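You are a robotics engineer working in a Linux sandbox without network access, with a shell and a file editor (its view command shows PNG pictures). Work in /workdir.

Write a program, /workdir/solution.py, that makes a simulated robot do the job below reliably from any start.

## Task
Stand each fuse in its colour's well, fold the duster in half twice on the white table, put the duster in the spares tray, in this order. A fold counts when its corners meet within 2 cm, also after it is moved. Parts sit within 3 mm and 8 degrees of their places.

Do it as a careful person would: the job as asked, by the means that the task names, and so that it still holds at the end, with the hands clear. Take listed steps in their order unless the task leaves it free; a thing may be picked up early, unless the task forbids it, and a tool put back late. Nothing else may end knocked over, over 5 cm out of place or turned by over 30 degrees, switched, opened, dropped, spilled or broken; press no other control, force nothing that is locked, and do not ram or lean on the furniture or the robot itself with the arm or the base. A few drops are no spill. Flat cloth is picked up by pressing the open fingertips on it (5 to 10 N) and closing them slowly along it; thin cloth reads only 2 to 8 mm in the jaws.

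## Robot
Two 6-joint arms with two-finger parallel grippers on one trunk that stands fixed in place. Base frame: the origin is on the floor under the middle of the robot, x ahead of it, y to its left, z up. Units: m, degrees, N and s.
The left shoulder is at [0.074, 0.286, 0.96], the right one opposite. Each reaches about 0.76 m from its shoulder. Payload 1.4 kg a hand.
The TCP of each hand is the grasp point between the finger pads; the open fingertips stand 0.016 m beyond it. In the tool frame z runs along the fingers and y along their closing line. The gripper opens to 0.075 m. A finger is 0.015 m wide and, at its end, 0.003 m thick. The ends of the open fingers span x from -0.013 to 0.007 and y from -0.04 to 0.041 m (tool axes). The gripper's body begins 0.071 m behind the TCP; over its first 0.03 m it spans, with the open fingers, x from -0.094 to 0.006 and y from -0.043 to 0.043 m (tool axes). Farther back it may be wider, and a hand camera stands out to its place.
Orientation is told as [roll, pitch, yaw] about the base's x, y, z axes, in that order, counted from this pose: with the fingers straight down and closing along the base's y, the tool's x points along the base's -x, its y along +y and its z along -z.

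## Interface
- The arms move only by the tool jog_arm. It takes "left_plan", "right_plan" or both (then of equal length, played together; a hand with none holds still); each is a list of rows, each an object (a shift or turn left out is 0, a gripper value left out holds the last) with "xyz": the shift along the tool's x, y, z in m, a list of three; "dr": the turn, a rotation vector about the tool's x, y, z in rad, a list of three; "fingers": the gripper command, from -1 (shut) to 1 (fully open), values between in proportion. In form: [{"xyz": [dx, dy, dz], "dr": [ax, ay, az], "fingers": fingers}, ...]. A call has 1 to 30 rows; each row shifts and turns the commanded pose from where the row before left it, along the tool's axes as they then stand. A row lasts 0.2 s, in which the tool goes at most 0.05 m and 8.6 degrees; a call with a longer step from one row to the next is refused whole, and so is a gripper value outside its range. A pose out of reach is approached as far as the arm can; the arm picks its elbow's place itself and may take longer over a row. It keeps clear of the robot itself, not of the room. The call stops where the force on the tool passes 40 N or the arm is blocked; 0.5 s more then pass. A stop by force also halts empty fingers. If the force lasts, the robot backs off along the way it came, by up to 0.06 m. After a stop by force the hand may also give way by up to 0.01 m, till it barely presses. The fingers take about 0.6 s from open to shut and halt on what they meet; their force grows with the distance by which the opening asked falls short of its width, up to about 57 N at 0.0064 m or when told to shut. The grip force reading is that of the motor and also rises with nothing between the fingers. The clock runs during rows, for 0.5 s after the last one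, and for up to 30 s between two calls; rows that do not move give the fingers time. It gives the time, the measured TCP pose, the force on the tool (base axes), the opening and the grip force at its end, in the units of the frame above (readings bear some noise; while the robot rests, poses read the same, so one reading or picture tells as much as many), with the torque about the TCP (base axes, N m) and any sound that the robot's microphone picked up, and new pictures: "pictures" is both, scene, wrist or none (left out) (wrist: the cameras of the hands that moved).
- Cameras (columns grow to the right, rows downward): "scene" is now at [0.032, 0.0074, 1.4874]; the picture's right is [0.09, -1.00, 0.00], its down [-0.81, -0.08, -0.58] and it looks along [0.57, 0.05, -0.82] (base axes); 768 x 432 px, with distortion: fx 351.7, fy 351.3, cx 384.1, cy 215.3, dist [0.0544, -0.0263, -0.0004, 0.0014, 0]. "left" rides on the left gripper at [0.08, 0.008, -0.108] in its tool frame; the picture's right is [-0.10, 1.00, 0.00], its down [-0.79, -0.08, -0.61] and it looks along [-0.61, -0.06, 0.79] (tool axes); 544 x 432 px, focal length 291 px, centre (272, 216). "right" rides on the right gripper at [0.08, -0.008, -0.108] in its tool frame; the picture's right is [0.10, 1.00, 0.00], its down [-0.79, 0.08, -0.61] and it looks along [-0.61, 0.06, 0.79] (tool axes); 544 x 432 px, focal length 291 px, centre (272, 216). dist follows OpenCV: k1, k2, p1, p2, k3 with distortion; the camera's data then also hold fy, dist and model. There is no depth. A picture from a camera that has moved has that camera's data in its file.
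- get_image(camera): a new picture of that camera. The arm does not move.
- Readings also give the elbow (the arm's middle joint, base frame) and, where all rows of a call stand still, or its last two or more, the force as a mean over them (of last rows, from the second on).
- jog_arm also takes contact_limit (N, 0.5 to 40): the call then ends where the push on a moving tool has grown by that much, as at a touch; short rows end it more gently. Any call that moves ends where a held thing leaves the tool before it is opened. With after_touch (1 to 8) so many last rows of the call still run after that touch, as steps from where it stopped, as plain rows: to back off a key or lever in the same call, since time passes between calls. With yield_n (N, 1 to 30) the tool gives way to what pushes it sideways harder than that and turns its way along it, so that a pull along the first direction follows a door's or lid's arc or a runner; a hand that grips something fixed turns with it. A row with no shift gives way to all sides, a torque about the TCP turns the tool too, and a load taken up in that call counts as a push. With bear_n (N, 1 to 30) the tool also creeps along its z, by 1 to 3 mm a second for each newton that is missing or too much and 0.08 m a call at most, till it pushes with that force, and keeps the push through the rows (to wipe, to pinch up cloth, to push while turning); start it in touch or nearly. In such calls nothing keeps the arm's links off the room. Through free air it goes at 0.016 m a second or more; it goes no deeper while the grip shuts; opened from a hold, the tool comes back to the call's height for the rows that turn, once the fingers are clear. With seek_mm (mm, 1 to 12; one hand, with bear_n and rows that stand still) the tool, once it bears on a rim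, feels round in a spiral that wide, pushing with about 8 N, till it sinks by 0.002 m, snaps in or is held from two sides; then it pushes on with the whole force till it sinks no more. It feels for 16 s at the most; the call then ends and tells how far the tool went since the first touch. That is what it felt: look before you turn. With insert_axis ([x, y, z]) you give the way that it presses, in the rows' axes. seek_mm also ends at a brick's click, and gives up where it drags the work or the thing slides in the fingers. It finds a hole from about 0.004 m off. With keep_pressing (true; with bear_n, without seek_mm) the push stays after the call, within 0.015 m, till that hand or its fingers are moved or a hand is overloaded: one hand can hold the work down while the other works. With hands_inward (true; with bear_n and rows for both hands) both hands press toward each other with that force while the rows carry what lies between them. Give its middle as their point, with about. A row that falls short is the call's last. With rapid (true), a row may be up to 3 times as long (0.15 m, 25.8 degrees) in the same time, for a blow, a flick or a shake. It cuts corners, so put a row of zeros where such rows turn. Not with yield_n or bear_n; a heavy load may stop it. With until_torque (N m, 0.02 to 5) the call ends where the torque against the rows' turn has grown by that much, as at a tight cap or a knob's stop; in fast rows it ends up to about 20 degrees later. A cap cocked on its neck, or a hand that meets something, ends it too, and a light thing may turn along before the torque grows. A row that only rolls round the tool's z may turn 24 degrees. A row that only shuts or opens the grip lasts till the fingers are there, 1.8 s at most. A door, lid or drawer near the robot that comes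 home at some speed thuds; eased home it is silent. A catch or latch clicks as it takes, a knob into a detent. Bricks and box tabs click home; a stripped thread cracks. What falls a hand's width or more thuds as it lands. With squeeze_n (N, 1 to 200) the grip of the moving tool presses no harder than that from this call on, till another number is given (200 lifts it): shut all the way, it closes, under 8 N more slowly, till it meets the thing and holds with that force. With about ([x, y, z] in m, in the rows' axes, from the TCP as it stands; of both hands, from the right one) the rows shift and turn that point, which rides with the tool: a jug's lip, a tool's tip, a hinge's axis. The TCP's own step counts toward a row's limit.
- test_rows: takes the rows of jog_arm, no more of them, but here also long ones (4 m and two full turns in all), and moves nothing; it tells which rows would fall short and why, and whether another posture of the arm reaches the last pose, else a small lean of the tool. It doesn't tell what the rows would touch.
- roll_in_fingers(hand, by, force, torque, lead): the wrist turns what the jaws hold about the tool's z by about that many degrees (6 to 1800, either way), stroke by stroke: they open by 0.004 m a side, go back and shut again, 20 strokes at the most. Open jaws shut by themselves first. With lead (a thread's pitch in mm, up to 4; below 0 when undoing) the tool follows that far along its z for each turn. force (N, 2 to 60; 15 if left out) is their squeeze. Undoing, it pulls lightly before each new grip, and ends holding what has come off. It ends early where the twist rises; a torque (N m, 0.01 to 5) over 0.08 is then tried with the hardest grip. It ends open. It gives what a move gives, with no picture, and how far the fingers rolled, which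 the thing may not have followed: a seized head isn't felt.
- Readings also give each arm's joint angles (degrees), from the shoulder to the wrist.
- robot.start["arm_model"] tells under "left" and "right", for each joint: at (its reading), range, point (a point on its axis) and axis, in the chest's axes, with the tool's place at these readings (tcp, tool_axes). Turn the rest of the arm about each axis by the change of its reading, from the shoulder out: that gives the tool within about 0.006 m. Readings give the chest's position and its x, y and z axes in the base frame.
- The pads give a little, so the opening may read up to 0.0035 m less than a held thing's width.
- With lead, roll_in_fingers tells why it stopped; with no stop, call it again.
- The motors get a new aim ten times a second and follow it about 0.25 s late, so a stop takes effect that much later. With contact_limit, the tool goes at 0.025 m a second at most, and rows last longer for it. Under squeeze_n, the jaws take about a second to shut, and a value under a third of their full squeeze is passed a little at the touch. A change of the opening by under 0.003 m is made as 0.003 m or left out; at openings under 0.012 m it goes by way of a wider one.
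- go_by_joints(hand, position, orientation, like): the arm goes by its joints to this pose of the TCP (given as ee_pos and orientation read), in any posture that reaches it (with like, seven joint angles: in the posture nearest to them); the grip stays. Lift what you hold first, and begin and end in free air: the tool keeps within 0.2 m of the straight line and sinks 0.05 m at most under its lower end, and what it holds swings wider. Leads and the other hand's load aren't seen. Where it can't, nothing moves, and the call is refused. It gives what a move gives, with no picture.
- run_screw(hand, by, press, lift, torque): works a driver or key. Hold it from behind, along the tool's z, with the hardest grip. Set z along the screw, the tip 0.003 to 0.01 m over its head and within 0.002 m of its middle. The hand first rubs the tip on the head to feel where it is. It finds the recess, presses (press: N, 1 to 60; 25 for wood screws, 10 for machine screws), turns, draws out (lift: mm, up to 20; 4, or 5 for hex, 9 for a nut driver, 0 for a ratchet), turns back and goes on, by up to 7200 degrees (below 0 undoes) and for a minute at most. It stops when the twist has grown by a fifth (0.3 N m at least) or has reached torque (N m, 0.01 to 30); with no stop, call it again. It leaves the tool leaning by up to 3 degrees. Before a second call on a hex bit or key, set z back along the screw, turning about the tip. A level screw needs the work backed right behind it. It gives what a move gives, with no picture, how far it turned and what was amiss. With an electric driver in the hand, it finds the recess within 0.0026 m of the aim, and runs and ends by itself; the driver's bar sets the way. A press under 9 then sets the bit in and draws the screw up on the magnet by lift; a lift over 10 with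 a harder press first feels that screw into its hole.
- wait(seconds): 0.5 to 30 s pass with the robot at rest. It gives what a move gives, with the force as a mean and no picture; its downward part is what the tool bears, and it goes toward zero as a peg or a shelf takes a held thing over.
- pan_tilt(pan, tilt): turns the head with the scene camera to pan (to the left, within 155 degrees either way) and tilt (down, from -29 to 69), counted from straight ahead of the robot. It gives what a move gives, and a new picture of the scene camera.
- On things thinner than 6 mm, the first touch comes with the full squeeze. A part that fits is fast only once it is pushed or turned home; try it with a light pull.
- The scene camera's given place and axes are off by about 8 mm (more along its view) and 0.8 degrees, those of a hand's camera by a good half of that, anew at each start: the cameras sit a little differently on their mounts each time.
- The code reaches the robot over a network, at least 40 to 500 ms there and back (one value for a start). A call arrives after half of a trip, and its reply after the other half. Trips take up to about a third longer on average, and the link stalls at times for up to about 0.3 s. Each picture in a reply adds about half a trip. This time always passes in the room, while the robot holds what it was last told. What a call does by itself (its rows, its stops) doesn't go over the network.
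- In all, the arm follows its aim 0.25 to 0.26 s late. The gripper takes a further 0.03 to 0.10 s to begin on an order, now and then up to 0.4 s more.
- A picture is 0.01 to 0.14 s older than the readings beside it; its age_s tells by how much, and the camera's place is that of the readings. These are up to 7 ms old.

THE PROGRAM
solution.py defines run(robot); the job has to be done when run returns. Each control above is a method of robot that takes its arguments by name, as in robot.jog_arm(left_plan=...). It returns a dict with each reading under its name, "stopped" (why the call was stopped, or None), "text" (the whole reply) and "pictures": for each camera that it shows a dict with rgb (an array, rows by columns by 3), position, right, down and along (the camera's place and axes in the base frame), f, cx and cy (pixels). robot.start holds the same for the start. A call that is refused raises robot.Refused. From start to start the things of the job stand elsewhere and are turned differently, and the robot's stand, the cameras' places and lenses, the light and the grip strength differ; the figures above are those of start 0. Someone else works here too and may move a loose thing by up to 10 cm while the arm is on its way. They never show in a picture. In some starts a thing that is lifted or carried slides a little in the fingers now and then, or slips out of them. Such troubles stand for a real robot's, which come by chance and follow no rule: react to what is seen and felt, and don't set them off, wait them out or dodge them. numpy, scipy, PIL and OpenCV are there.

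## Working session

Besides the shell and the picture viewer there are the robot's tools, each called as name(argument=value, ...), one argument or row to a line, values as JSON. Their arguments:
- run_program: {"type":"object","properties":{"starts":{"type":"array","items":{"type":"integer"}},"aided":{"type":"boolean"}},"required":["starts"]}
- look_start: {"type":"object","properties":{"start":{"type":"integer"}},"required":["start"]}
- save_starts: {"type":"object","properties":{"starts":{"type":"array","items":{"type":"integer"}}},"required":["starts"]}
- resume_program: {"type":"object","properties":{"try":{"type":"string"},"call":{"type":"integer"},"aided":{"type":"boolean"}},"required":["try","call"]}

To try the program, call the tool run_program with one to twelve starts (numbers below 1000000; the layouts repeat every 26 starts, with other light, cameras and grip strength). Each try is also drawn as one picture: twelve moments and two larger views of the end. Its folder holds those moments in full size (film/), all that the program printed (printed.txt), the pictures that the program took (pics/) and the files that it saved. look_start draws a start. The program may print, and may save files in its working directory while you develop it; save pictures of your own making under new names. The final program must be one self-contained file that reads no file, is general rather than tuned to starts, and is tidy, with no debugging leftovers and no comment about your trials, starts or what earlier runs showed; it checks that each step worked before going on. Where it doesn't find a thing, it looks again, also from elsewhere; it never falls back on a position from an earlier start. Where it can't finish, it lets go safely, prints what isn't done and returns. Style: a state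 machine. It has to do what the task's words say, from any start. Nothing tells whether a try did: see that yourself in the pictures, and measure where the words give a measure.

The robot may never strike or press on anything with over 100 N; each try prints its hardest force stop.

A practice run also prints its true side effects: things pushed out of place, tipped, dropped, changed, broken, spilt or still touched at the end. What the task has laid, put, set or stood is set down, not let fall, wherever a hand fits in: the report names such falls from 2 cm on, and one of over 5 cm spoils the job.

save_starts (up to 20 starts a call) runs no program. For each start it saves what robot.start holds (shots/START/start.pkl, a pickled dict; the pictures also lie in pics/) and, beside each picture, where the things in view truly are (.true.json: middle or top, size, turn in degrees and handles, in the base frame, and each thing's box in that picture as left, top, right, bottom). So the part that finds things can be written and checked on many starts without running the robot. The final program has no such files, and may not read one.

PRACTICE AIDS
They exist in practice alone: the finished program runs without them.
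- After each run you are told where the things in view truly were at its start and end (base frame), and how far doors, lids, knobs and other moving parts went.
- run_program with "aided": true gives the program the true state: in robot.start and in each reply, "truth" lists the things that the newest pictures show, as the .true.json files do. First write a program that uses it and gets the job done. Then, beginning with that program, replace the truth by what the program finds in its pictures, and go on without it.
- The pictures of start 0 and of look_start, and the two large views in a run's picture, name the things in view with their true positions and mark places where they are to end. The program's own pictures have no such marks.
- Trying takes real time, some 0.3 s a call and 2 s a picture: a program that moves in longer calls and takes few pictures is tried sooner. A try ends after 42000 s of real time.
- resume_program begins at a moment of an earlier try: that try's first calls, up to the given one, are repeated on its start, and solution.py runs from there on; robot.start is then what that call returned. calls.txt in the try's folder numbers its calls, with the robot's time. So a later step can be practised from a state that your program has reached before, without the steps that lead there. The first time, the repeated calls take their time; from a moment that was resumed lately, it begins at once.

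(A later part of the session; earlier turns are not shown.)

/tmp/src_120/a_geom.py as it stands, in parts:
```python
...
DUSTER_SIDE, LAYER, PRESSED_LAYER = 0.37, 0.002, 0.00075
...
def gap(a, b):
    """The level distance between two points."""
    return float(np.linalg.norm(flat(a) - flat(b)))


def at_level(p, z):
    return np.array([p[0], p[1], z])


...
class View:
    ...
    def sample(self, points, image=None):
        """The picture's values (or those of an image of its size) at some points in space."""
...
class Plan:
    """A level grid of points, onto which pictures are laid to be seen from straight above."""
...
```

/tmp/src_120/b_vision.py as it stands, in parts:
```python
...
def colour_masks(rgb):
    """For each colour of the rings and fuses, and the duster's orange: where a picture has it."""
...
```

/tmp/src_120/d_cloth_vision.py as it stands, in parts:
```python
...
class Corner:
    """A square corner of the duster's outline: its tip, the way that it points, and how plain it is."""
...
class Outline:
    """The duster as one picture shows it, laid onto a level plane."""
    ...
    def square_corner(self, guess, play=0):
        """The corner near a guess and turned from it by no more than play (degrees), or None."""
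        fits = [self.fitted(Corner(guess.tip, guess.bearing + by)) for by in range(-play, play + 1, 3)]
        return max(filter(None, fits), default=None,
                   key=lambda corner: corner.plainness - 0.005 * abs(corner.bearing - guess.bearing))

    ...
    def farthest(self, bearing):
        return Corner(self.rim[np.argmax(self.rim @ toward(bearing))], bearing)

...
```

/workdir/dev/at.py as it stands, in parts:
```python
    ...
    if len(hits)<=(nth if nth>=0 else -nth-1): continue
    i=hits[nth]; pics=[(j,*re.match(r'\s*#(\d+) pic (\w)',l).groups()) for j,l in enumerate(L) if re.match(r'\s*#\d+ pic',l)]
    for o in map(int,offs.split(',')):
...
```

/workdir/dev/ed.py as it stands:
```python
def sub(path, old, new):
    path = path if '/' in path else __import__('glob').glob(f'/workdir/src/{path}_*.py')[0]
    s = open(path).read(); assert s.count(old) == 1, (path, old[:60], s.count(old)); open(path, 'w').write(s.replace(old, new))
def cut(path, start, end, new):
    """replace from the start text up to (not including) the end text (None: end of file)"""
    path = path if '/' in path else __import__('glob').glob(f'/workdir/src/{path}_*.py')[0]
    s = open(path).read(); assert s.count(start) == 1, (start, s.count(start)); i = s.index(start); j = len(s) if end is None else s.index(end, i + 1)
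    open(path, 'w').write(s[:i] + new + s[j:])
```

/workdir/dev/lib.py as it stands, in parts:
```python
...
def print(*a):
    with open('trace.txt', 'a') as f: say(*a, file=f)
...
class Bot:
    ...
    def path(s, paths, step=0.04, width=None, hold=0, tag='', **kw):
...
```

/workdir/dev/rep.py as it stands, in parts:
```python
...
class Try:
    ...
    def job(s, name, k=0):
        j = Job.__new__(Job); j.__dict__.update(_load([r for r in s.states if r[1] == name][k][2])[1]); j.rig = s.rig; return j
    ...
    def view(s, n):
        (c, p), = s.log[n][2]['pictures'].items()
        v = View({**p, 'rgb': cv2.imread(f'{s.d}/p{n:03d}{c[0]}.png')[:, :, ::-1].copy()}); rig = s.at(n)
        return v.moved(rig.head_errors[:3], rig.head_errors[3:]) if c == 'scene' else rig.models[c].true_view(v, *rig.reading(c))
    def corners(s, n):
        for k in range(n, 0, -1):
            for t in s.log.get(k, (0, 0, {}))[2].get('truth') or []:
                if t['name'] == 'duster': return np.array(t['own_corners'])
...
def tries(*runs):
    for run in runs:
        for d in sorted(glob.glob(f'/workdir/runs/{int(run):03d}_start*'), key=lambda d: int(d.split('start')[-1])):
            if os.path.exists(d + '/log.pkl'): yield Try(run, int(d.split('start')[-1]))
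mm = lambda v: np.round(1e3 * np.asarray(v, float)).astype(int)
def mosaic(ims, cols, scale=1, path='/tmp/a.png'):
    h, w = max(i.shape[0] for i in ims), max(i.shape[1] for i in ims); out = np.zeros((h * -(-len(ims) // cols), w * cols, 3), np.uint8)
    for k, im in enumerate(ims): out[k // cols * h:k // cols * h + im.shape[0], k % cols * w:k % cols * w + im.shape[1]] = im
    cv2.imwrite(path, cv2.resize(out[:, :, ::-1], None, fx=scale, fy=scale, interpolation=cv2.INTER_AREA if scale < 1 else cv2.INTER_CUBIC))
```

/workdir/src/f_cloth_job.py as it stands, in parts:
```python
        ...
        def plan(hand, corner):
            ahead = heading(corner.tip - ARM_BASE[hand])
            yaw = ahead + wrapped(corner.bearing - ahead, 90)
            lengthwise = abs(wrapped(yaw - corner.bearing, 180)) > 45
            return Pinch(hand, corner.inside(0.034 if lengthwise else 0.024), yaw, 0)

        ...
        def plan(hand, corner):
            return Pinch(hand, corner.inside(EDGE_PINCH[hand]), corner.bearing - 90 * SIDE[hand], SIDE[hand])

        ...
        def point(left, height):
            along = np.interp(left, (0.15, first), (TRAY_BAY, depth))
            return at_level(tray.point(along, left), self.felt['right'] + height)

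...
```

View /tmp/a.png

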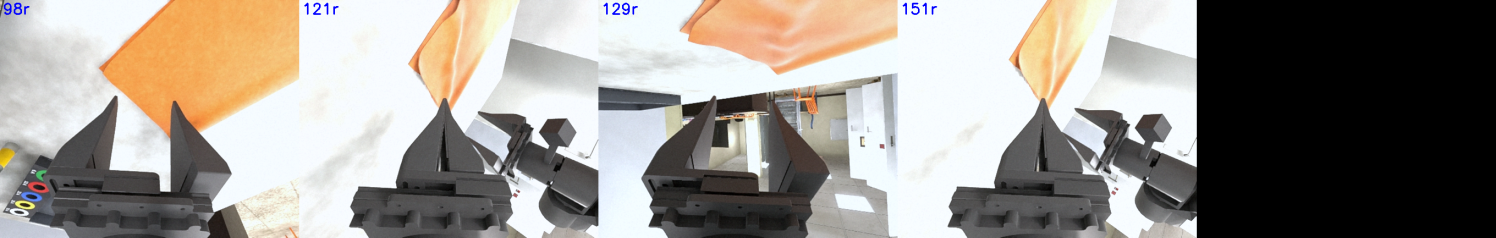

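```bash
cd /workdir && cat > /tmp/q.py <<'EOF'
exec(open('/workdir/dev/rep.py').read())
T=Try(122,1461); ims=[]
for n in (121,151):
    j=T.job('raise_end'); v=T.view(n)
    g=Corner(at_level(j.place.origin,j.felt['right']+2*LAYER),j.place.yaw-135)
    O=Outline(v,g.tip,0.12,0.001); im=np.ascontiguousarray(O.rgb.astype(np.uint8))
    rim=O.mask^ndimage.binary_erosion(O.mask); im[rim]=(0,0,255)
    ims+= [v.rgb, cv2.resize(im,None,fx=1.8,fy=1.8)]
    for play in (0,6,12,18):
        c=O.square_corner(g,play); print(n,play,c and (mm(c.tip),c.bearing-g.bearing,c.plainness))
    print(mm(T.corners(n)), mm(O.farthest(g.bearing).tip))
mosaic(ims,4,0.7)
EOF
python /tmp/q.py
```

```text
121 0 None
121 6 None
121 12 None
121 18 None
[[295 437 747]
 [399  87 751]
 [397  80 741]
 [298 439 741]] [385  83 745]
151 0 None
151 6 None
151 12 None
151 18 None
[[284 439 746]
 [403  90 751]
 [400  84 741]
 [285 441 741]] [387  88 745]
```

View /tmp/a.png

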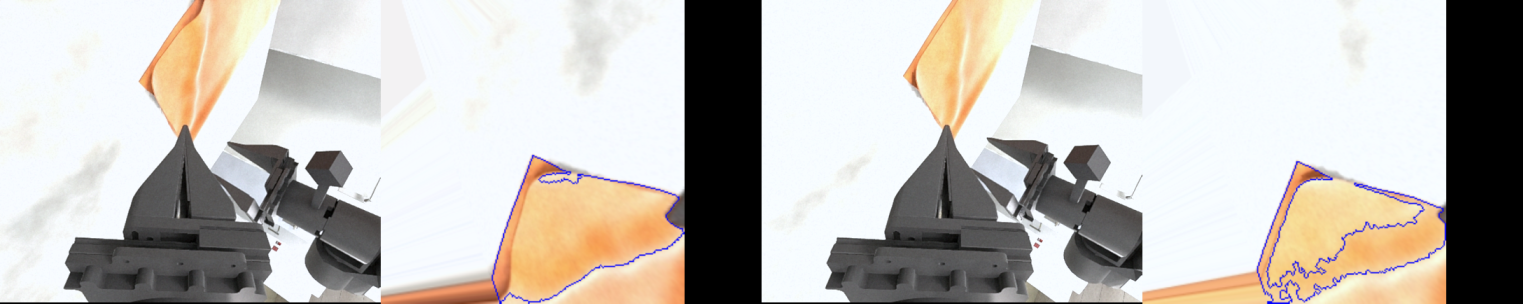

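```bash
cd /workdir && grep -n -A22 "^def colour_masks" src/b_vision.py; ls runs | cut -c1-3 | uniq | tail -30 | tr '\n' ' '; grep -c "corner [a-z]* None" runs/1[012]*/trace.txt | awk -F: '{s+=$2; n++} END{print n, s}'; df -h /workdir | tail -1; nproc
```

```text
3:def colour_masks(rgb):
4-    """For each colour of the rings and fuses, and the duster's orange: where a picture has it."""
5-    hsv = cv2.cvtColor(np.float32(rgb).reshape(1, -1, 3), cv2.COLOR_RGB2HSV).reshape(np.shape(rgb))
6-    hue, saturation, value = hsv[..., 0], hsv[..., 1], hsv[..., 2]
7-    vivid = (saturation > 0.3) & (value > 45)
8-    return {'white': (saturation < 0.25) & (value > 105),
9-            'red': vivid & ((hue < 11) | (hue > 320)),
10-            'orange': vivid & (hue >= 11) & (hue < 37),
11-            'yellow': vivid & (hue >= 37) & (hue < 75),
12-            'green': vivid & (hue >= 90) & (hue < 180),
13-            'blue': vivid & (saturation > 0.42) & (hue >= 200) & (hue < 260)}
14-
15-
16-def colour_name(samples):
17-    """The name of the colour that most of some pixels have, if it is a ring's or fuse's."""
18-    masks = colour_masks(samples)
19-    return next((colour for colour in COLOURS if masks[colour].mean() > 0.5), None)
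20-
21-
22-def edge_field(image, soft=0.025):
23-    """Edges as complex numbers: the length (up to 1) tells how plain, half the angle the normal."""
24-    logs = cv2.GaussianBlur(np.log(image.astype(np.float32) + 20), (0, 0), 0.7)
25-    slope = (cv2.Scharr(logs, -1, 1, 0) + 1j * cv2.Scharr(logs, -1, 0, 1)) / 32
093 094 095 096 097 098 099 100 101 102 103 104 105 106 107 108 109 110 111 112 113 114 115 116 117 118 119 120 121 122 99 42
/dev/vda        252G   13G   69G  16% /
2
```

```bash
cd /workdir && cat > /tmp/q.py <<'EOF'
import glob,re,collections
C=collections.Counter(); N=collections.Counter(); L=collections.defaultdict(list)
for f in sorted(glob.glob('/workdir/runs/*/trace.txt')):
    if int(f.split('/')[-2][:3])<85: continue
    st=None
    for l in open(f):
        m=re.match(r'#\d+ t=\d+ (\w+)',l)
        if m: st=m[1]
        m=re.match(r'\s+corner (\w+) (None)?',l)
        if m:
            N[st,m[1]]+=1
            if m[2]: C[st,m[1]]+=1; L[st,m[1]].append(f.split('/')[-2])
for k in N: print(k,N[k],C[k], sorted(set(L[k]))[:8] if k[0]!='fold_back' else '')
EOF
python /tmp/q.py
```

```text
('take_corners', 'right') 59 0 []
('pinch_heap', 'left') 151 2 ['121_start1378']
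('pinch_heap', 'right') 154 24 ['116_start1287', '117_start1305', '118_start1319', '120_start1375', '121_start1354', '121_start1357', '121_start1378', '121_start1380']
('pinch_edge', 'left') 85 1 ['099_start1265']
('pinch_edge', 'right') 85 1 ['122_start1461']
('fold_back', 'left') 132 8 
('fold_back', 'right') 132 5 
('place_strip', 'left') 51 0 []
('place_strip', 'right') 51 0 []
('raise_end', 'left') 47 0 []
('raise_end', 'right') 47 2 ['122_start1461']
('take_square', 'right') 49 0 []
```

```bash
cd /workdir && cat > dev/f36.py <<'EOF'
"""close looks: effect of closing the mask"""
exec(open('/workdir/dev/rep.py').read())
import collections
def closed(O,k):
    O2=Outline.__new__(Outline); O2.__dict__.update(O.__dict__)
    m=cv2.morphologyEx(O.mask.astype(np.uint8),cv2.MORPH_CLOSE,cv2.getStructuringElement(cv2.MORPH_ELLIPSE,(k,k)))
    O2.mask=ndimage.binary_fill_holes(m)
    rims=cv2.findContours(O2.mask.astype(np.uint8),cv2.RETR_EXTERNAL,cv2.CHAIN_APPROX_NONE)[0]
    cells=rims[0][:,0] if rims else np.zeros((0,2),int)
    O2.rim=O.plan.point(cells); O2.edge=O2.rim[ndimage.binary_erosion(O.seen,iterations=3)[cells[:,1],cells[:,0]]]
    return O2
S=collections.defaultdict(list)
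for T in tries(*sys.argv[1:]):
    st=None; last={}
    for l in T.lines:
        m=re.match(r'#\d+ t=\d+ (\w+)',l)
        if m: st=m[1]
        m=re.match(r'\s*#(\d+) pic (\w+)',l)
        if m: last[m[2]]=int(m[1])
        m=re.match(r'\s+corner (\w+) \((.*)',l)
        if m:
            x=[float(a) for a in re.findall(r'-?\d+\.?\d*',m[2])]; tip=np.array(x[:3])/1e3; g=tip-np.array(x[3:6])/1e3
            try: O=Outline(T.view(last[m[1]]),g,0.12,0.001)
            except Exception as e: continue
            cs=[c for c in O.corners() if gap(c.tip,tip)<0.012]
            if not cs: continue
            G=Corner(g,cs[0].bearing); a=O.square_corner(G); b=closed(O,15).square_corner(G)
            S[st,m[1]].append((a is None,b is None,gap(a.tip,b.tip) if a and b else 0))
for k,v in S.items(): v=np.array(v); print(k,len(v),v[:,:2].sum(0),np.round(1e3*np.percentile(v[:,2],[50,95,100]),1))
EOF
python dev/f36.py 116 117 118 119 120 121 122; cat >> dev/f36.py <<'EOF'
T=Try(122,1461)
for n in (121,151):
    j=T.job('raise_end'); g=Corner(at_level(j.place.origin,j.felt['right']+2*LAYER),j.place.yaw-135)
    for k in (7,11,15,21):
        c=closed(Outline(T.view(n),g.tip,0.12,0.001),k).square_corner(g); print(n,k,c and (mm(c.tip),c.plainness))
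EOF
python dev/f36.py; grep -B3 -A6 "corner right None" runs/122_start1461/trace.txt | grep -v TRUTH | head -12
```

```text
('pinch_heap', 'left') 136 [0. 0.] [0.  0.1 0.4]
('pinch_heap', 'right') 108 [4. 2.] [0.  0.3 1.9]
('pinch_edge', 'left') 72 [0. 0.] [ 0.   0.  15.8]
('pinch_edge', 'right') 71 [0. 0.] [0.  0.  1.2]
('fold_back', 'left') 104 [3. 3.] [0.  0.  0.1]
('fold_back', 'right') 108 [0. 0.] [0. 0. 0.]
('place_strip', 'left') 38 [0. 0.] [0.  0.1 0.4]
('place_strip', 'right') 39 [0. 0.] [0.  0.1 0.4]
('raise_end', 'left') 35 [0. 0.] [0.  0.  0.1]
('raise_end', 'right') 33 [0. 0.] [0.  0.1 0.6]
('take_corners', 'right') 32 [0. 0.] [0.  0.  0.1]
121 7 (array([382,  85, 745]), np.float64(0.6884556957892625))
121 11 (array([382,  85, 745]), np.float64(0.6898376846098572))
121 15 (array([382,  85, 745]), np.float64(0.6971718100168961))
121 21 (array([382,  85, 745]), np.float64(0.6971718100168961))
151 7 None
151 11 None
151 15 None
151 21 None
  #33 pic left
  corner left ([551.9 282.5 743.2], [-8 0 0], 0, 0.8286)
  #34 pic right
  corner right None
  #36 pic left
  corner left ([552.7 282.8 743.2], [-7 1 0], 0, 0.8345)
  #37 pic right
  corner right None
#37 t=57 drop_step
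#39 t=60 survey_duster
  #42 pic scene
survey [0.408 0.0625 0.7432] 7.667 size 0.1965 0.177 1.08
```

```bash
cd /workdir && cat > /tmp/q.py <<'EOF'
exec(open('/workdir/dev/rep.py').read())
T=Try(122,1461); ims=[]
v=T.view(151); print(v.rgb[60,235:300:5]); 
ns=[]
for i,l in enumerate(T.lines):
    if 'corner right None' in l: ns.append([int(m[1]) for x in T.lines[:i] for m in [re.match(r'\s*#(\d+) pic right',x)] if m][-1])
print(ns)
for n in ns:
    rgb=T.view(n).rgb; r,g,b=np.moveaxis(rgb.astype(float),2,0); o=colour_masks(rgb)['orange']&(b<0.7*r)
    im=rgb.copy(); im[o^ndimage.binary_erosion(o)]=(0,0,255); cv2.putText(im,str(n),(5,25),0,0.9,(255,0,0),2); ims.append(im)
mosaic(ims,4,0.7)
EOF
python /tmp/q.py
```

```text
[[248 182 117]
 [225 152  91]
 [248 218 149]
 [247 218 151]
 [248 217 148]
 [248 221 153]
 [248 218 150]
 [248 215 145]
 [245 204 128]
 [248 194 121]
 [248 206 138]
 [248 235 199]
 [247 232 192]]
[34, 37, 66, 121, 151]
```

View /tmp/a.png

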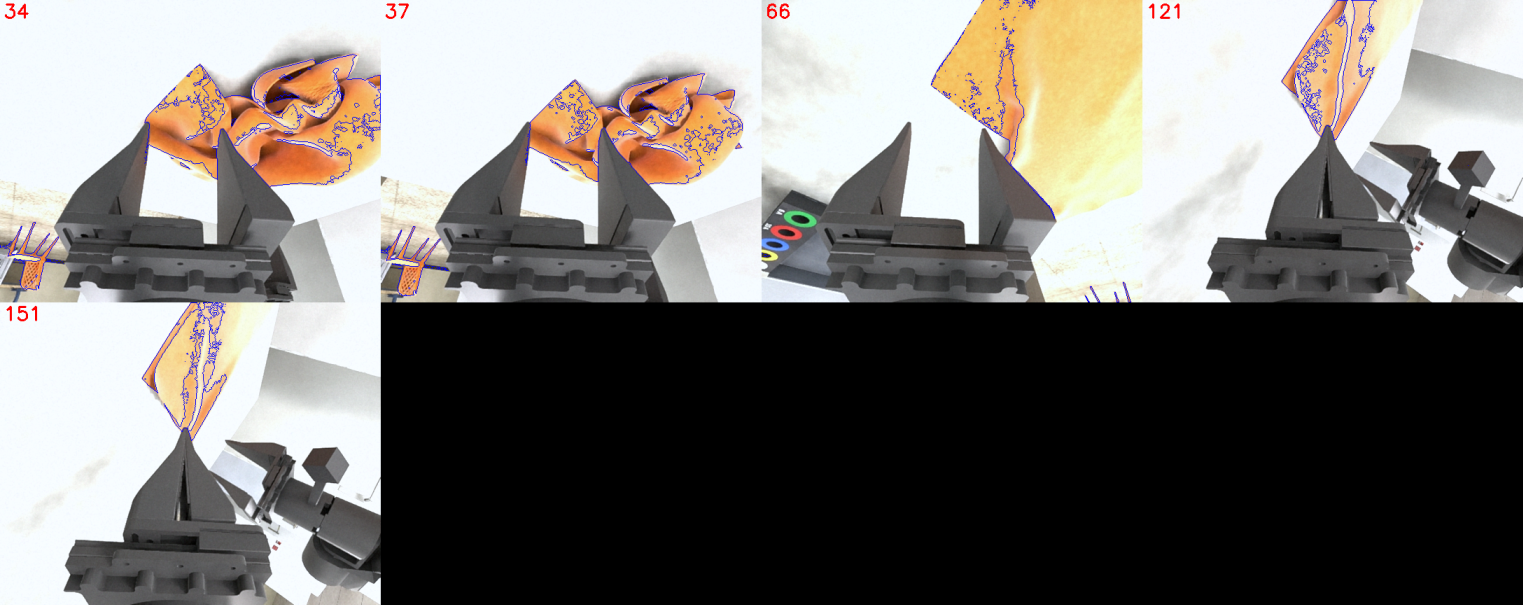

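```bash
cd /workdir && cat > /tmp/q.py <<'EOF'
exec(open('/workdir/dev/rep.py').read())
R=[]
def biggest(m):
    l,n=ndimage.label(ndimage.binary_dilation(m)); return ndimage.binary_fill_holes(l==1+np.bincount(l.ravel(),minlength=2)[1:].argmax())
seen=set()
for d in sorted(glob.glob('/workdir/runs/*'))[::-1]:
    s=d.split('start')[-1]
    if int(d.split('/')[-1][:3])<70 or s in seen or not os.path.exists(d+'/trace.txt'): continue
    tr=open(d+'/trace.txt').read()
    if 'pinch_heap' not in tr: continue
    seen.add(s); best=None
    for n,c in re.findall(r'#(\d+) pic (\w)',tr[tr.index('pinch_heap'):]):
        f=f'{d}/p{int(n):03d}{c}.png'; im=cv2.imread(f)
        if im is None: continue
        rgb=im[::2,::2,::-1]; r,g,b=np.moveaxis(rgb.astype(float),2,0); M=colour_masks(rgb)
        o=M['orange']&(b<0.7*r); o2=(M['orange']|M['yellow']&(r>225))&(b<0.7*r)
        a,b2=biggest(o),biggest(o2); x=((a^b2).sum()/max(a.sum(),300),f)
        best=max(best,x) if best else x
    R.append(best)
R.sort(reverse=True); print(len(R),[(round(a,2),f[14:]) for a,f in R[:16]])
ims=[]
for _,f in R[:16]:
    rgb=cv2.imread(f)[:,:,::-1].copy(); r,g,b=np.moveaxis(rgb.astype(float),2,0); M=colour_masks(rgb)
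    for m,col in ((M['orange'],(0,0,255)),(M['orange']|M['yellow']&(r>225),(0,160,0))):
        m=biggest(m&(b<0.7*r)); rgb[m^ndimage.binary_erosion(m,iterations=2)]=col
    ims.append(rgb[:,:544])
mosaic(ims,4,0.6)
EOF
python /tmp/q.py
```

```text
199 [(np.float64(4.7), '122_start1461/p066r.png'), (np.float64(1.08), '122_start1460/p053r.png'), (np.float64(1.04), '120_start1287/p195r.png'), (np.float64(0.41), '121_start1378/p086r.png'), (np.float64(0.13), '122_start1479/p141l.png'), (np.float64(0.06), '082_start1233/p177s.png'), (np.float64(0.06), '076_start885/p218s.png'), (np.float64(0.06), '076_start921/p163r.png'), (np.float64(0.06), '082_start1207/p207s.png'), (np.float64(0.06), '075_start877/p174s.png'), (np.float64(0.05), '075_start859/p173s.png'), (np.float64(0.05), '073_start755/p188s.png'), (np.float64(0.04), '099_start1263/p308s.png'), (np.float64(0.04), '081_start1159/p280s.png'), (np.float64(0.03), '073_start758/p094r.png'), (np.float64(0.03), '081_start1161/p273s.png')]
```

View /tmp/a.png

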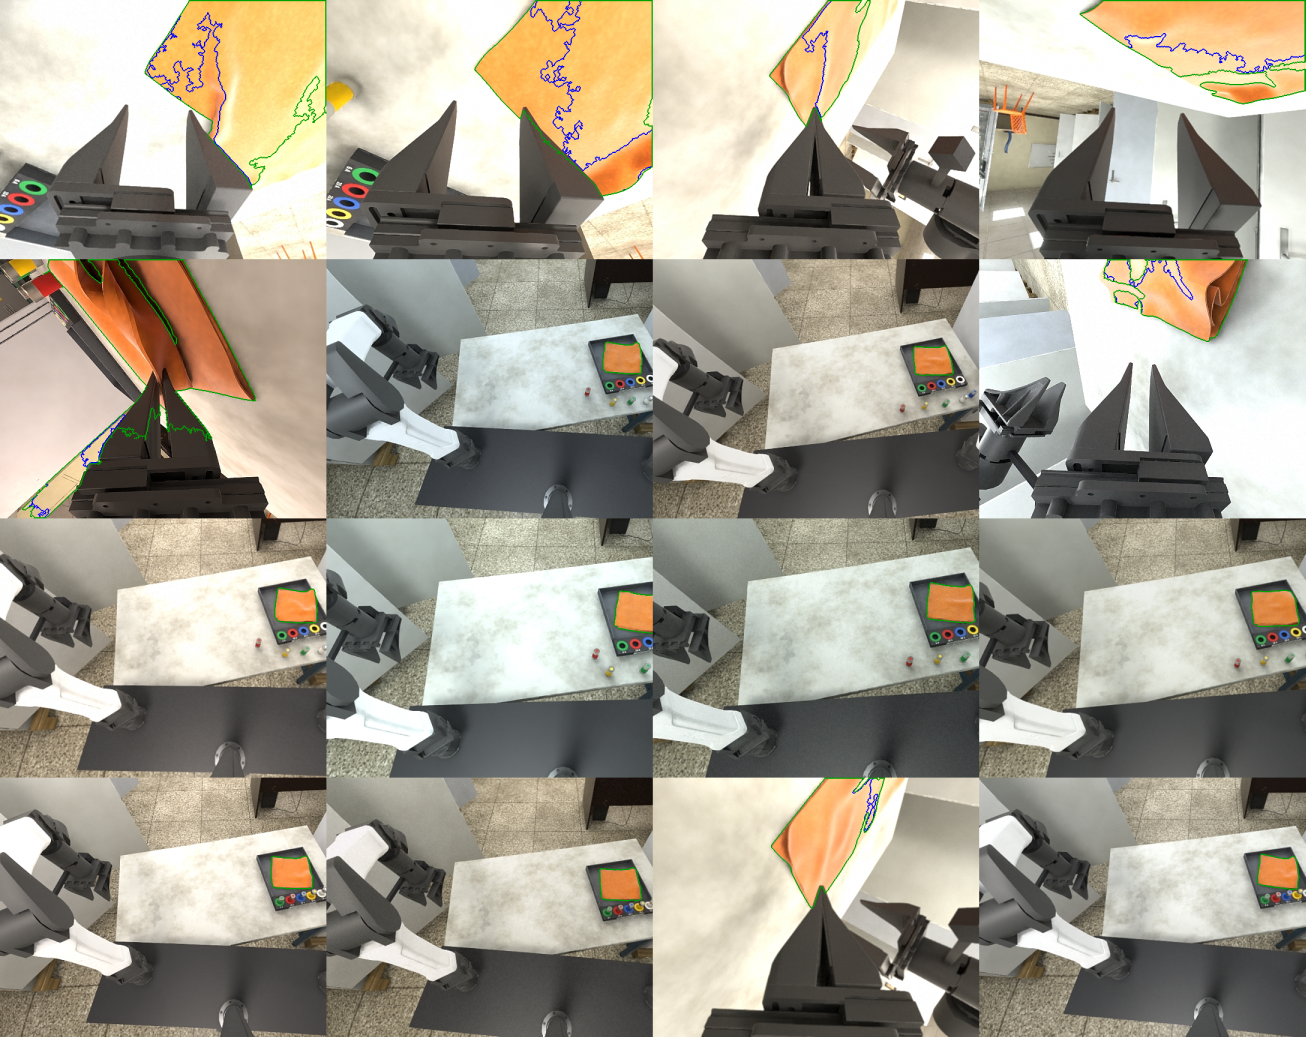

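```bash
cd /workdir && cat > /tmp/e.py <<'EOF'
from ed import sub
sub('d', """        orange = ndimage.binary_dilation(colour_masks(view.rgb)['orange'] & (blue < 0.7 * red))
""", """        masks = colour_masks(view.rgb)
        glaring = masks['yellow'] & (red > 225)     # overexposed orange turns yellow
        orange = ndimage.binary_dilation((masks['orange'] | glaring) & (blue < 0.7 * red))
""")
EOF
PYTHONPATH=dev python /tmp/e.py; python dev/f36.py | sed -n '1p;5p'; for s in 1456 1464; do echo == $s; awk '/ place_square/{f=1} f' runs/122_start$s/trace.txt | grep -v "arrive\|pressed\|slid" | cut -c1-170 | head -40; done
```

```text
121 7 (array([382,  85, 745]), np.float64(0.6882738373428453))
151 7 None
== 1456
#168 t=342 place_square
TRUTH [[411 112 2] [415 104 5] [413 108 12] [412 117 1]] top 19 | 0-3 [-2 -5 1] 1-2 [1 -4 -7] 2-3 [-1 -9 11] spread 14
TRUTH [[432 199 2] [436 192 5] [435 195 12] [433 204 1]] top 18 | 0-3 [-2 -5 1] 1-2 [0 -3 -7] 2-3 [0 -9 11] spread 14
#173 t=356 take_square
   by 60
  #175 pic right
  corner right [444.9 22.6 740.5] [-15 -15 0] 0 0.9483
   by 60
TRUTH [[432 199 2] [436 191 5] [434 195 12] [433 204 1]] top 21 | 0-3 [-2 -5 1] 1-2 [1 -4 -7] 2-3 [-1 -9 11] spread 14
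  #184 pic right
TRUTH [[434 201 2] [437 194 4] [436 197 11] [435 206 1]] top 42 | 0-3 [-2 -5 1] 1-2 [0 -3 -7] 2-3 [-1 -9 10] spread 13
  #186 pic right
TRUTH [[434 202 2] [438 194 4] [436 197 11] [435 206 1]] top 42 | 0-3 [-2 -4 1] 1-2 [1 -3 -7] 2-3 [-1 -9 10] spread 13
  #188 pic right
TRUTH [[434 201 2] [437 194 4] [436 197 11] [435 206 1]] top 31 | 0-3 [-2 -5 1] 1-2 [0 -3 -7] 2-3 [-1 -9 10] spread 13
  #191 pic right
   closed {right: (0, 0)}  rel tips [[-58 134 -16] [-58 138 -9]]
TRUTH [[434 201 2] [437 194 4] [436 197 12] [435 206 1]] top 18 | 0-3 [-2 -5 1] 1-2 [0 -3 -8] 2-3 [-1 -9 11] spread 14
  #194 pic right
   released 
#194 t=390 take_square
   by 60
  #196 pic right
  corner right [435.9 26.7 740.5] [-24 -10 0] -6 0.9316
   by 60
TRUTH [[434 201 2] [437 194 5] [436 197 12] [435 206 1]] top 38 | 0-3 [-2 -5 1] 1-2 [0 -3 -7] 2-3 [-1 -9 11] spread 14
  #204 pic right
TRUTH [[434 201 2] [437 194 4] [436 197 11] [435 206 1]] top 54 | 0-3 [-2 -5 1] 1-2 [0 -3 -7] 2-3 [-1 -9 10] spread 13
  #206 pic right
TRUTH [[434 202 2] [437 194 4] [436 197 11] [435 206 1]] top 54 | 0-3 [-2 -4 1] 1-2 [0 -3 -7] 2-3 [-1 -9 10] spread 13
  #208 pic right
  #211 pic right
   closed {right: (1.5, 0)}  rel tips [[-53 130 -10] [-53 134 -3]]
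TRUTH [[434 202 2] [438 195 4] [436 198 11] [435 207 1]] top 35 | 0-3 [-2 -5 1] 1-2 [1 -3 -7] 2-3 [-1 -9 10] spread 13
  #214 pic right
   released 
#214 t=421 take_square
   by 60
  #216 pic right
  corner right [437.9 32 740.5] [-22 -5 0] -3 0.7174
== 1464
#162 t=322 place_square
TRUTH [[394 149 3] [394 135 8] [390 145 4] [393 149 1]] top 26 | 0-3 [1 0 2] 1-2 [1 -11 4] 2-3 [-4 -3 3] spread 16
TRUTH [[394 149 3] [392 135 8] [388 146 5] [393 149 1]] top 27 | 0-3 [1 0 2] 1-2 [1 -12 3] 2-3 [-6 -2 4] spread 16
TRUTH [[394 149 3] [392 136 8] [389 145 3] [393 149 1]] top 27 | 0-3 [1 0 2] 1-2 [1 -9 5] 2-3 [-5 -3 2] spread 15
TRUTH [[394 149 3] [391 138 6] [387 148 5] [393 149 1]] top 29 | 0-3 [1 0 2] 1-2 [1 -11 1] 2-3 [-6 1 4] spread 12
TRUTH [[352 266 3] [348 257 6] [345 266 5] [351 266 1]] top 29 | 0-3 [1 0 2] 1-2 [1 -9 1] 2-3 [-6 2 4] spread 11
#168 t=337 take_square
   by 60
TRUTH [[352 267 3] [348 257 6] [345 266 4] [351 266 1]] top 29 | 0-3 [1 1 2] 1-2 [1 -9 2] 2-3 [-6 2 3] spread 11
  #170 pic right
  corner right [370 105 744.5] [-14 3 0] -6 0.9363
   by 60
  #177 pic right
TRUTH [[352 267 3] [349 257 6] [345 266 5] [351 267 1]] top 34 | 0-3 [1 0 2] 1-2 [2 -10 1] 2-3 [-6 1 4] spread 11
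  #179 pic right
  #181 pic right
  #184 pic right
   closed {right: (11.7, 0)}  rel tips [[-77 118 -12] [-79 127 -13]]
TRUTH [[351 267 3] [347 259 5] [344 268 3] [350 267 1]] top 38 | 0-3 [1 0 2] 1-2 [1 -9 2] 2-3 [-6 3 2] spread 10
#187 t=369 stow
   by 55
TRUTH [[445 6 2] [441 1 4] [435 19 7] [444 6 1]] top 101 | 0-3 [1 0 1] 1-2 [1 -19 -3] 2-3 [-5 15 6] spread 19
TRUTH [[475 -103 6] [471 -84 5] [471 -86 8] [473 -105 5]] top 78 | 0-3 [2 1 1] 1-2 [1 2 -3] 2-3 [3 19 3] spread 21
  #190 pic scene
   last (0.1597, -0.0372) (0.1574, -0.05784) -6.377
TRUTH [[481 -122 6] [476 -102 5] [477 -105 8] [479 -123 5]] top 72 | 0-3 [2 0 1] 1-2 [0 3 -3] 2-3 [3 18 3] spread 21
TRUTH [[480 -121 6] [476 -101 5] [477 -103 9] [479 -123 5]] top 60 | 0-3 [1 2 1] 1-2 [0 2 -4] 2-3 [3 20 4] spread 22
TRUTH [[480 -121 6] [476 -101 5] [477 -102 8] [479 -123 5]] top 64 | 0-3 [1 2 1] 1-2 [-1 1 -3] 2-3 [4 21 3] spread 22
  #194 pic right
   aimed {right: [587.9 -220.4 761.8]} 
TRUTH [[480 -121 6] [476 -101 5] [477 -102 9] [479 -123 5]] top 55 | 0-3 [1 2 1] 1-2 [-1 1 -4] 2-3 [4 21 4] spread 22
  #197 pic right
   released 
#197 t=389 survey_duster
  #199 pic scene
survey [0.5062 -0.2942 0.7387] 8.054 size 0.188 0.1969 1.011
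   in tray ([49.4627 247.052], [-113.633 99.166])
#199 t=393 finish
```

```bash
cd /workdir && cat > /tmp/q.py <<'EOF'
exec(open('/workdir/dev/rep.py').read())
ims=[]
for s,ns in ((1456,(168,175,184,186,188,191)),(1464,(162,170,177,179,181,184))):
    T=Try(122,s)
    for n in ns:
        while not T.log[n][2].get('pictures'): n-=1
        v=T.view(n); c=list(T.log[n][2]['pictures'])[0]
        im=np.ascontiguousarray(v.sample(Plan([0.5,0.08,0.74],0.16,0.00075).points).astype(np.uint8) if c=='scene' else v.rgb)
        cv2.putText(im,f'{s} {n}{c[0]}',(5,25),0,0.9,(0,0,255),2); ims.append(im)
mosaic(ims,3,0.75)
EOF
python /tmp/q.py
```

```text
(no output)
```

View /tmp/a.png

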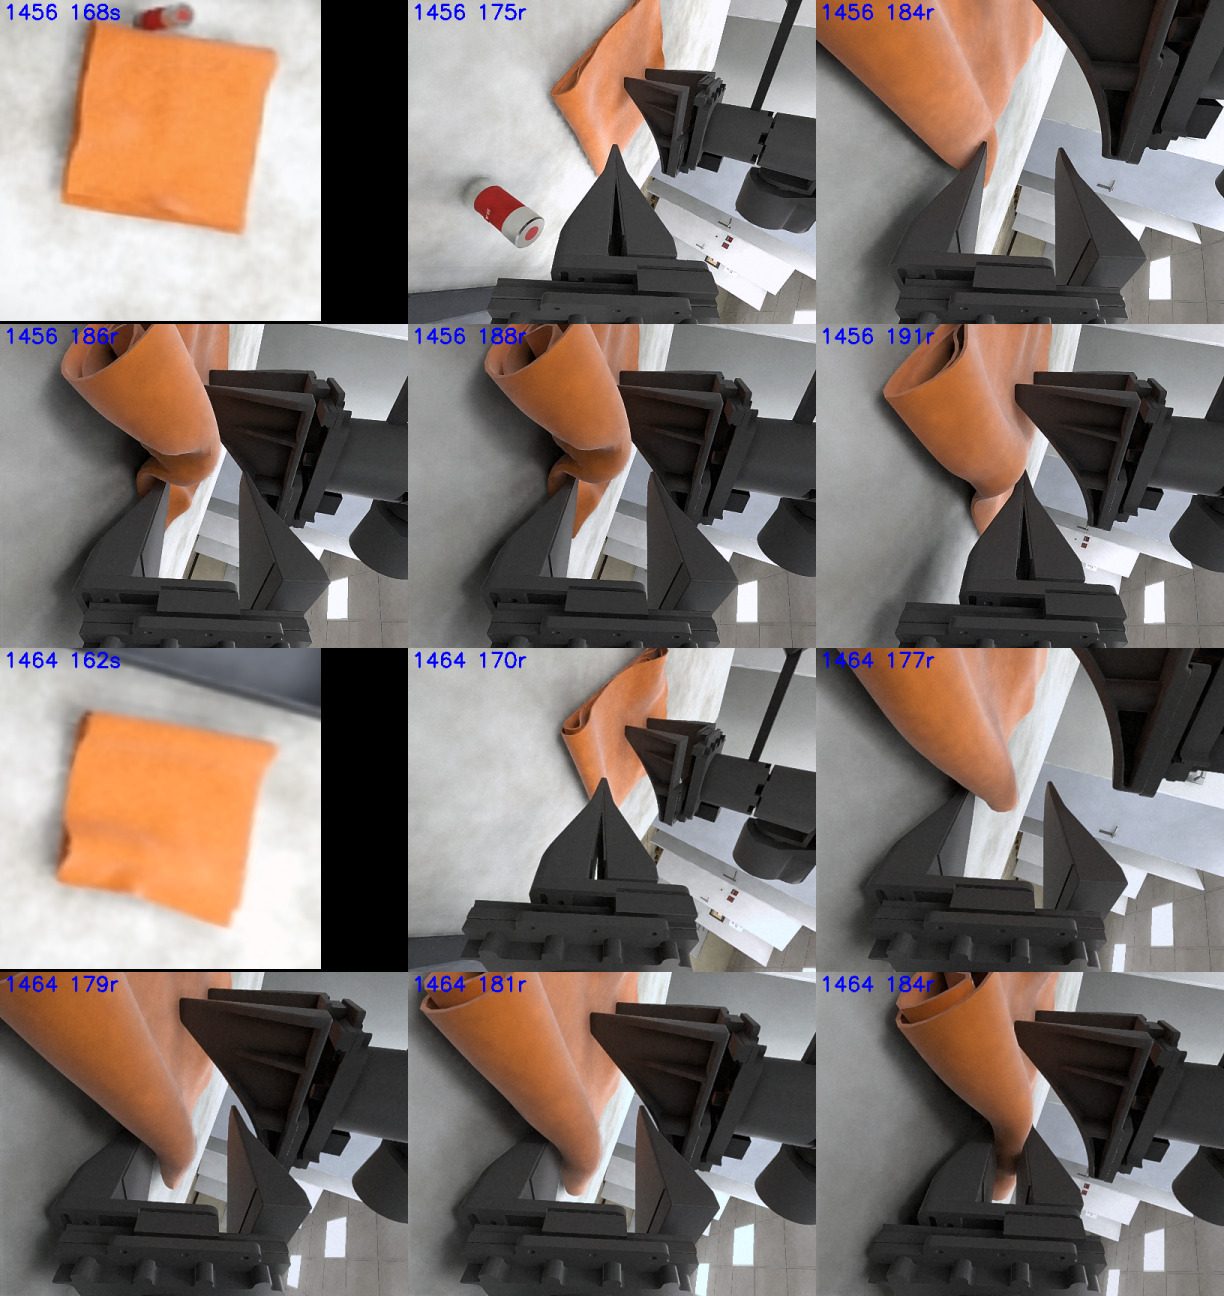

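```bash
cd /workdir && awk '/ take_square/{f=1} f' runs/122_start1456/trace.txt | grep "pressed" | head -5; awk '/ take_square/{f=1} f' runs/122_start1457/trace.txt | grep "pressed" | head -3; for s in 1464 1459; do echo == $s; awk '/ take_corners/{f=1} / place_square/{f=0} f' runs/122_start$s/trace.txt | grep -v "arrive\|pressed\|slid" | sed 's/TRUTH //' | cut -c1-150 | head -48; done
```

```text
   pressed {right: ([6.6 1.9 12.5], 3.1)}
   pressed {right: ([-0.8 -0.3 8.4], 1.2)}
   pressed {right: ([1.5 -0.1 10.9], 1.4)}
   pressed {right: ([3.4 -0.2 10.1], 5.1)}
   pressed {right: ([-1.5 -1.3 8.4], 2.4)}
   pressed {right: ([0.5 0.3 0], 2.5)}
== 1464
#113 t=240 take_corners
  #114 pic right
[[300 471 3] [419 129 23] [419 118 11] [298 470 1]] top 45 | 0-3 [2 0 2] 1-2 [3 11 12] 2-3 [26 -371 10] spread 373
  corner right ([415.3 123.7 742.5], [18 -9 0], 12, 0.228)
  #115 pic right
   end [0.4146 0.1263 0.7385] seen-true [7 6 -11] 0.03028
[[300 471 3] [418 130 24] [419 118 12] [298 470 1]] top 45 | 0-3 [2 0 2] 1-2 [2 12 12] 2-3 [26 -371 11] spread 373
  #121 pic right
[[300 471 3] [417 130 25] [419 118 13] [298 470 1]] top 46 | 0-3 [2 0 2] 1-2 [1 12 12] 2-3 [26 -371 12] spread 373
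[[300 471 3] [410 135 35] [413 121 29] [298 470 1]] top 48 | 0-3 [2 0 2] 1-2 [1 14 6] 2-3 [21 -367 28] spread 369
  #123 pic right
[[300 471 3] [410 137 39] [407 123 33] [298 470 1]] top 45 | 0-3 [2 0 2] 1-2 [7 13 6] 2-3 [15 -363 32] spread 365
  #125 pic right
[[300 471 3] [410 136 39] [407 123 33] [298 470 1]] top 45 | 0-3 [2 0 2] 1-2 [6 12 6] 2-3 [15 -363 32] spread 365
[[300 471 3] [415 134 38] [411 122 32] [298 470 1]] top 46 | 0-3 [2 0 2] 1-2 [7 11 6] 2-3 [19 -365 31] spread 367
  #127 pic right
[[300 471 3] [415 135 38] [411 122 32] [298 470 1]] top 46 | 0-3 [2 0 2] 1-2 [7 12 6] 2-3 [19 -365 31] spread 367
[[300 471 3] [418 136 34] [413 129 35] [298 470 1]] top 44 | 0-3 [2 0 2] 1-2 [7 5 -1] 2-3 [23 -359 34] spread 362
  #130 pic right
  #131 pic scene
   closed {right: (2.6, 0)}  rel tips [[-20 -25 14] [-26 -31 15]]
#131 t=262 fold_over
[[387 149 3] [483 -79 188] [481 -81 192] [385 148 1]] top 192 | 0-3 [2 0 2] 1-2 [2 1 -4] 2-3 [33 -246 191] spread 313
  #133 pic scene
   stack [0.3873 0.155 0.7417] 15.9 (0.04746, -0.2486) rel tips [[-19 -3 34] [-22 -4 38]]
[[388 150 3] [434 64 111] [432 67 118] [386 150 1]] top 118 | 0-3 [2 -1 2] 1-2 [1 -3 -7] 2-3 [23 -92 117] spread 151
  #135 pic right
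[[388 150 3] [434 64 111] [432 67 117] [386 150 1]] top 117 | 0-3 [2 -1 2] 1-2 [1 -3 -6] 2-3 [23 -92 116] spread 150
  #136 pic scene
   near (-0.006146, -0.04) 
   left (0.045, 0.005053)
[[387 151 3] [410 122 61] [407 128 66] [386 150 1]] top 66 | 0-3 [1 1 2] 1-2 [1 -7 -5] 2-3 [15 -27 65] spread 72
  #138 pic left
   edge (0.14, -0.003434)
[[388 151 3] [415 131 53] [412 137 58] [386 150 1]] top 58 | 0-3 [2 0 2] 1-2 [1 -7 -5] 2-3 [22 -19 57] spread 64
[[388 151 3] [416 136 47] [413 142 52] [386 150 1]] top 52 | 0-3 [2 0 2] 1-2 [1 -7 -5] 2-3 [24 -15 51] spread 58
[[388 151 3] [416 137 46] [414 143 51] [386 150 1]] top 51 | 0-3 [2 0 2] 1-2 [0 -6 -5] 2-3 [25 -14 50] spread 58
  #142 pic left
  #143 pic right
   aimed {left: [534.8 137.6 764.7], right: [440.2 128.6 761.9]} 
   landed rel tips [[-21 14 24] [-22 21 29]]
  #146 pic left
   released 
[[388 151 3] [416 137 46] [413 143 51] [386 150 1]] top 51 | 0-3 [2 0 2] 1-2 [1 -7 -5] 2-3 [24 -14 50] spread 57
   alone rel tips [[-21 14 24] [-22 21 29]]
[[388 151 3] [410 141 41] [408 145 52] [386 150 1]] top 52 | 0-3 [2 0 2] 1-2 [1 -4 -11] 2-3 [20 -11 51] spread 56
[[386 151 3] [390 137 8] [386 147 5] [385 150 1]] top 24 | 0-3 [1 1 2] 1-2 [1 -11 3] 2-3 [0 -3 4] spread 16
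  #150 pic right
== 1459
#113 t=210 take_corners
  #114 pic right
  corner right ([414.7 87.1 747.4], [13 -2 0], 9, 0.2167)
  #115 pic right
[[284 426 4] [417 90 23] [414 78 16] [283 427 1]] top 46 | 0-3 [1 -1 3] 1-2 [6 11 7] 2-3 [36 -371 15] spread 373
   end [0.4162 0.0814 0.7434] seen-true [18 10 -11] 0.02703
[[284 426 4] [417 90 22] [414 78 16] [283 427 1]] top 46 | 0-3 [1 -1 3] 1-2 [6 11 6] 2-3 [36 -371 15] spread 373
[[284 426 4] [417 90 23] [414 78 17] [283 427 1]] top 46 | 0-3 [1 -1 3] 1-2 [6 11 6] 2-3 [36 -371 16] spread 373
  #122 pic right
[[284 426 4] [412 93 28] [411 79 22] [283 427 1]] top 47 | 0-3 [1 -1 3] 1-2 [5 13 6] 2-3 [34 -369 21] spread 371
  #124 pic right
[[284 426 4] [412 95 34] [408 81 29] [283 427 1]] top 47 | 0-3 [1 -1 3] 1-2 [7 12 5] 2-3 [31 -367 28] spread 369
  #126 pic right
[[284 426 4] [417 93 31] [412 81 26] [283 427 1]] top 46 | 0-3 [1 -1 3] 1-2 [8 10 5] 2-3 [35 -368 25] spread 370
  #128 pic right
[[284 426 4] [417 93 30] [413 80 26] [283 427 1]] top 47 | 0-3 [1 -1 3] 1-2 [7 12 4] 2-3 [36 -369 25] spread 371
[[284 426 4] [416 92 30] [414 84 31] [283 427 1]] top 44 | 0-3 [1 -1 3] 1-2 [4 7 -1] 2-3 [38 -365 30] spread 368
  #131 pic right
  #132 pic scene
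   closed {right: (2.6, 0)}  rel tips [[-23 -21 8] [-27 -28 9]]
#132 t=230 fold_over
[[388 115 4] [481 -124 180] [481 -127 186] [387 116 1]] top 186 | 0-3 [1 -1 3] 1-2 [1 3 -6] 2-3 [28 -259 185] spread 320
  #134 pic scene
   stack [0.3953 0.1179 0.7459] 15.47 (0.03841, -0.2554) rel tips [[-20 -1 23] [-21 -4 29]]
[[388 116 4] [439 22 104] [438 27 110] [387 116 1]] top 110 | 0-3 [1 0 3] 1-2 [0 -5 -6] 2-3 [26 -99 109] spread 150
  #136 pic right
  #137 pic scene
   near (-0.006898, -0.04) 
   left (0.045, 0.01061)
[[388 116 4] [414 83 53] [412 90 57] [387 116 1]] top 57 | 0-3 [1 0 3] 1-2 [0 -7 -4] 2-3 [17 -32 56] spread 67
  #139 pic left
   edge (0.14, -0.003203)
[[388 116 4] [415 90 48] [412 97 53] [387 116 1]] top 53 | 0-3 [1 0 3] 1-2 [1 -8 -5] 2-3 [19 -25 52] spread 61
[[387 116 4] [414 97 44] [412 105 49] [387 116 1]] top 49 | 0-3 [0 0 3] 1-2 [0 -8 -5] 2-3 [21 -17 48] spread 55
[[387 116 4] [411 93 41] [409 101 46] [387 116 1]] top 46 | 0-3 [0 0 3] 1-2 [0 -8 -5] 2-3 [17 -20 45] spread 52
  #143 pic left
  #144 pic right
   aimed {left: [539.3 103.6 769.9], right: [433 88 765.1]} 
   landed rel tips [[-20 11 16] [-20 19 21]]
  #147 pic left
   released 
   alone rel tips [[-20 11 16] [-20 19 21]]
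[[387 116 4] [406 95 37] [403 101 42] [387 116 1]] top 42 | 0-3 [0 0 3] 1-2 [1 -7 -5] 2-3 [12 -19 41] spread 46
[[386 115 4] [390 87 3] [387 91 5] [385 116 1]] top 29 | 0-3 [1 -1 3] 1-2 [2 -5 -2] 2-3 [-5 -25 4] spread 29
  #151 pic right
   released 
#151 t=258 smooth_corner
[[386 115 4] [390 87 3] [386 91 5] [385 116 1]] top 30 | 0-3 [1 -1 3] 1-2 [3 -5 -2] 2-3 [-6 -24 4] spread 29
```

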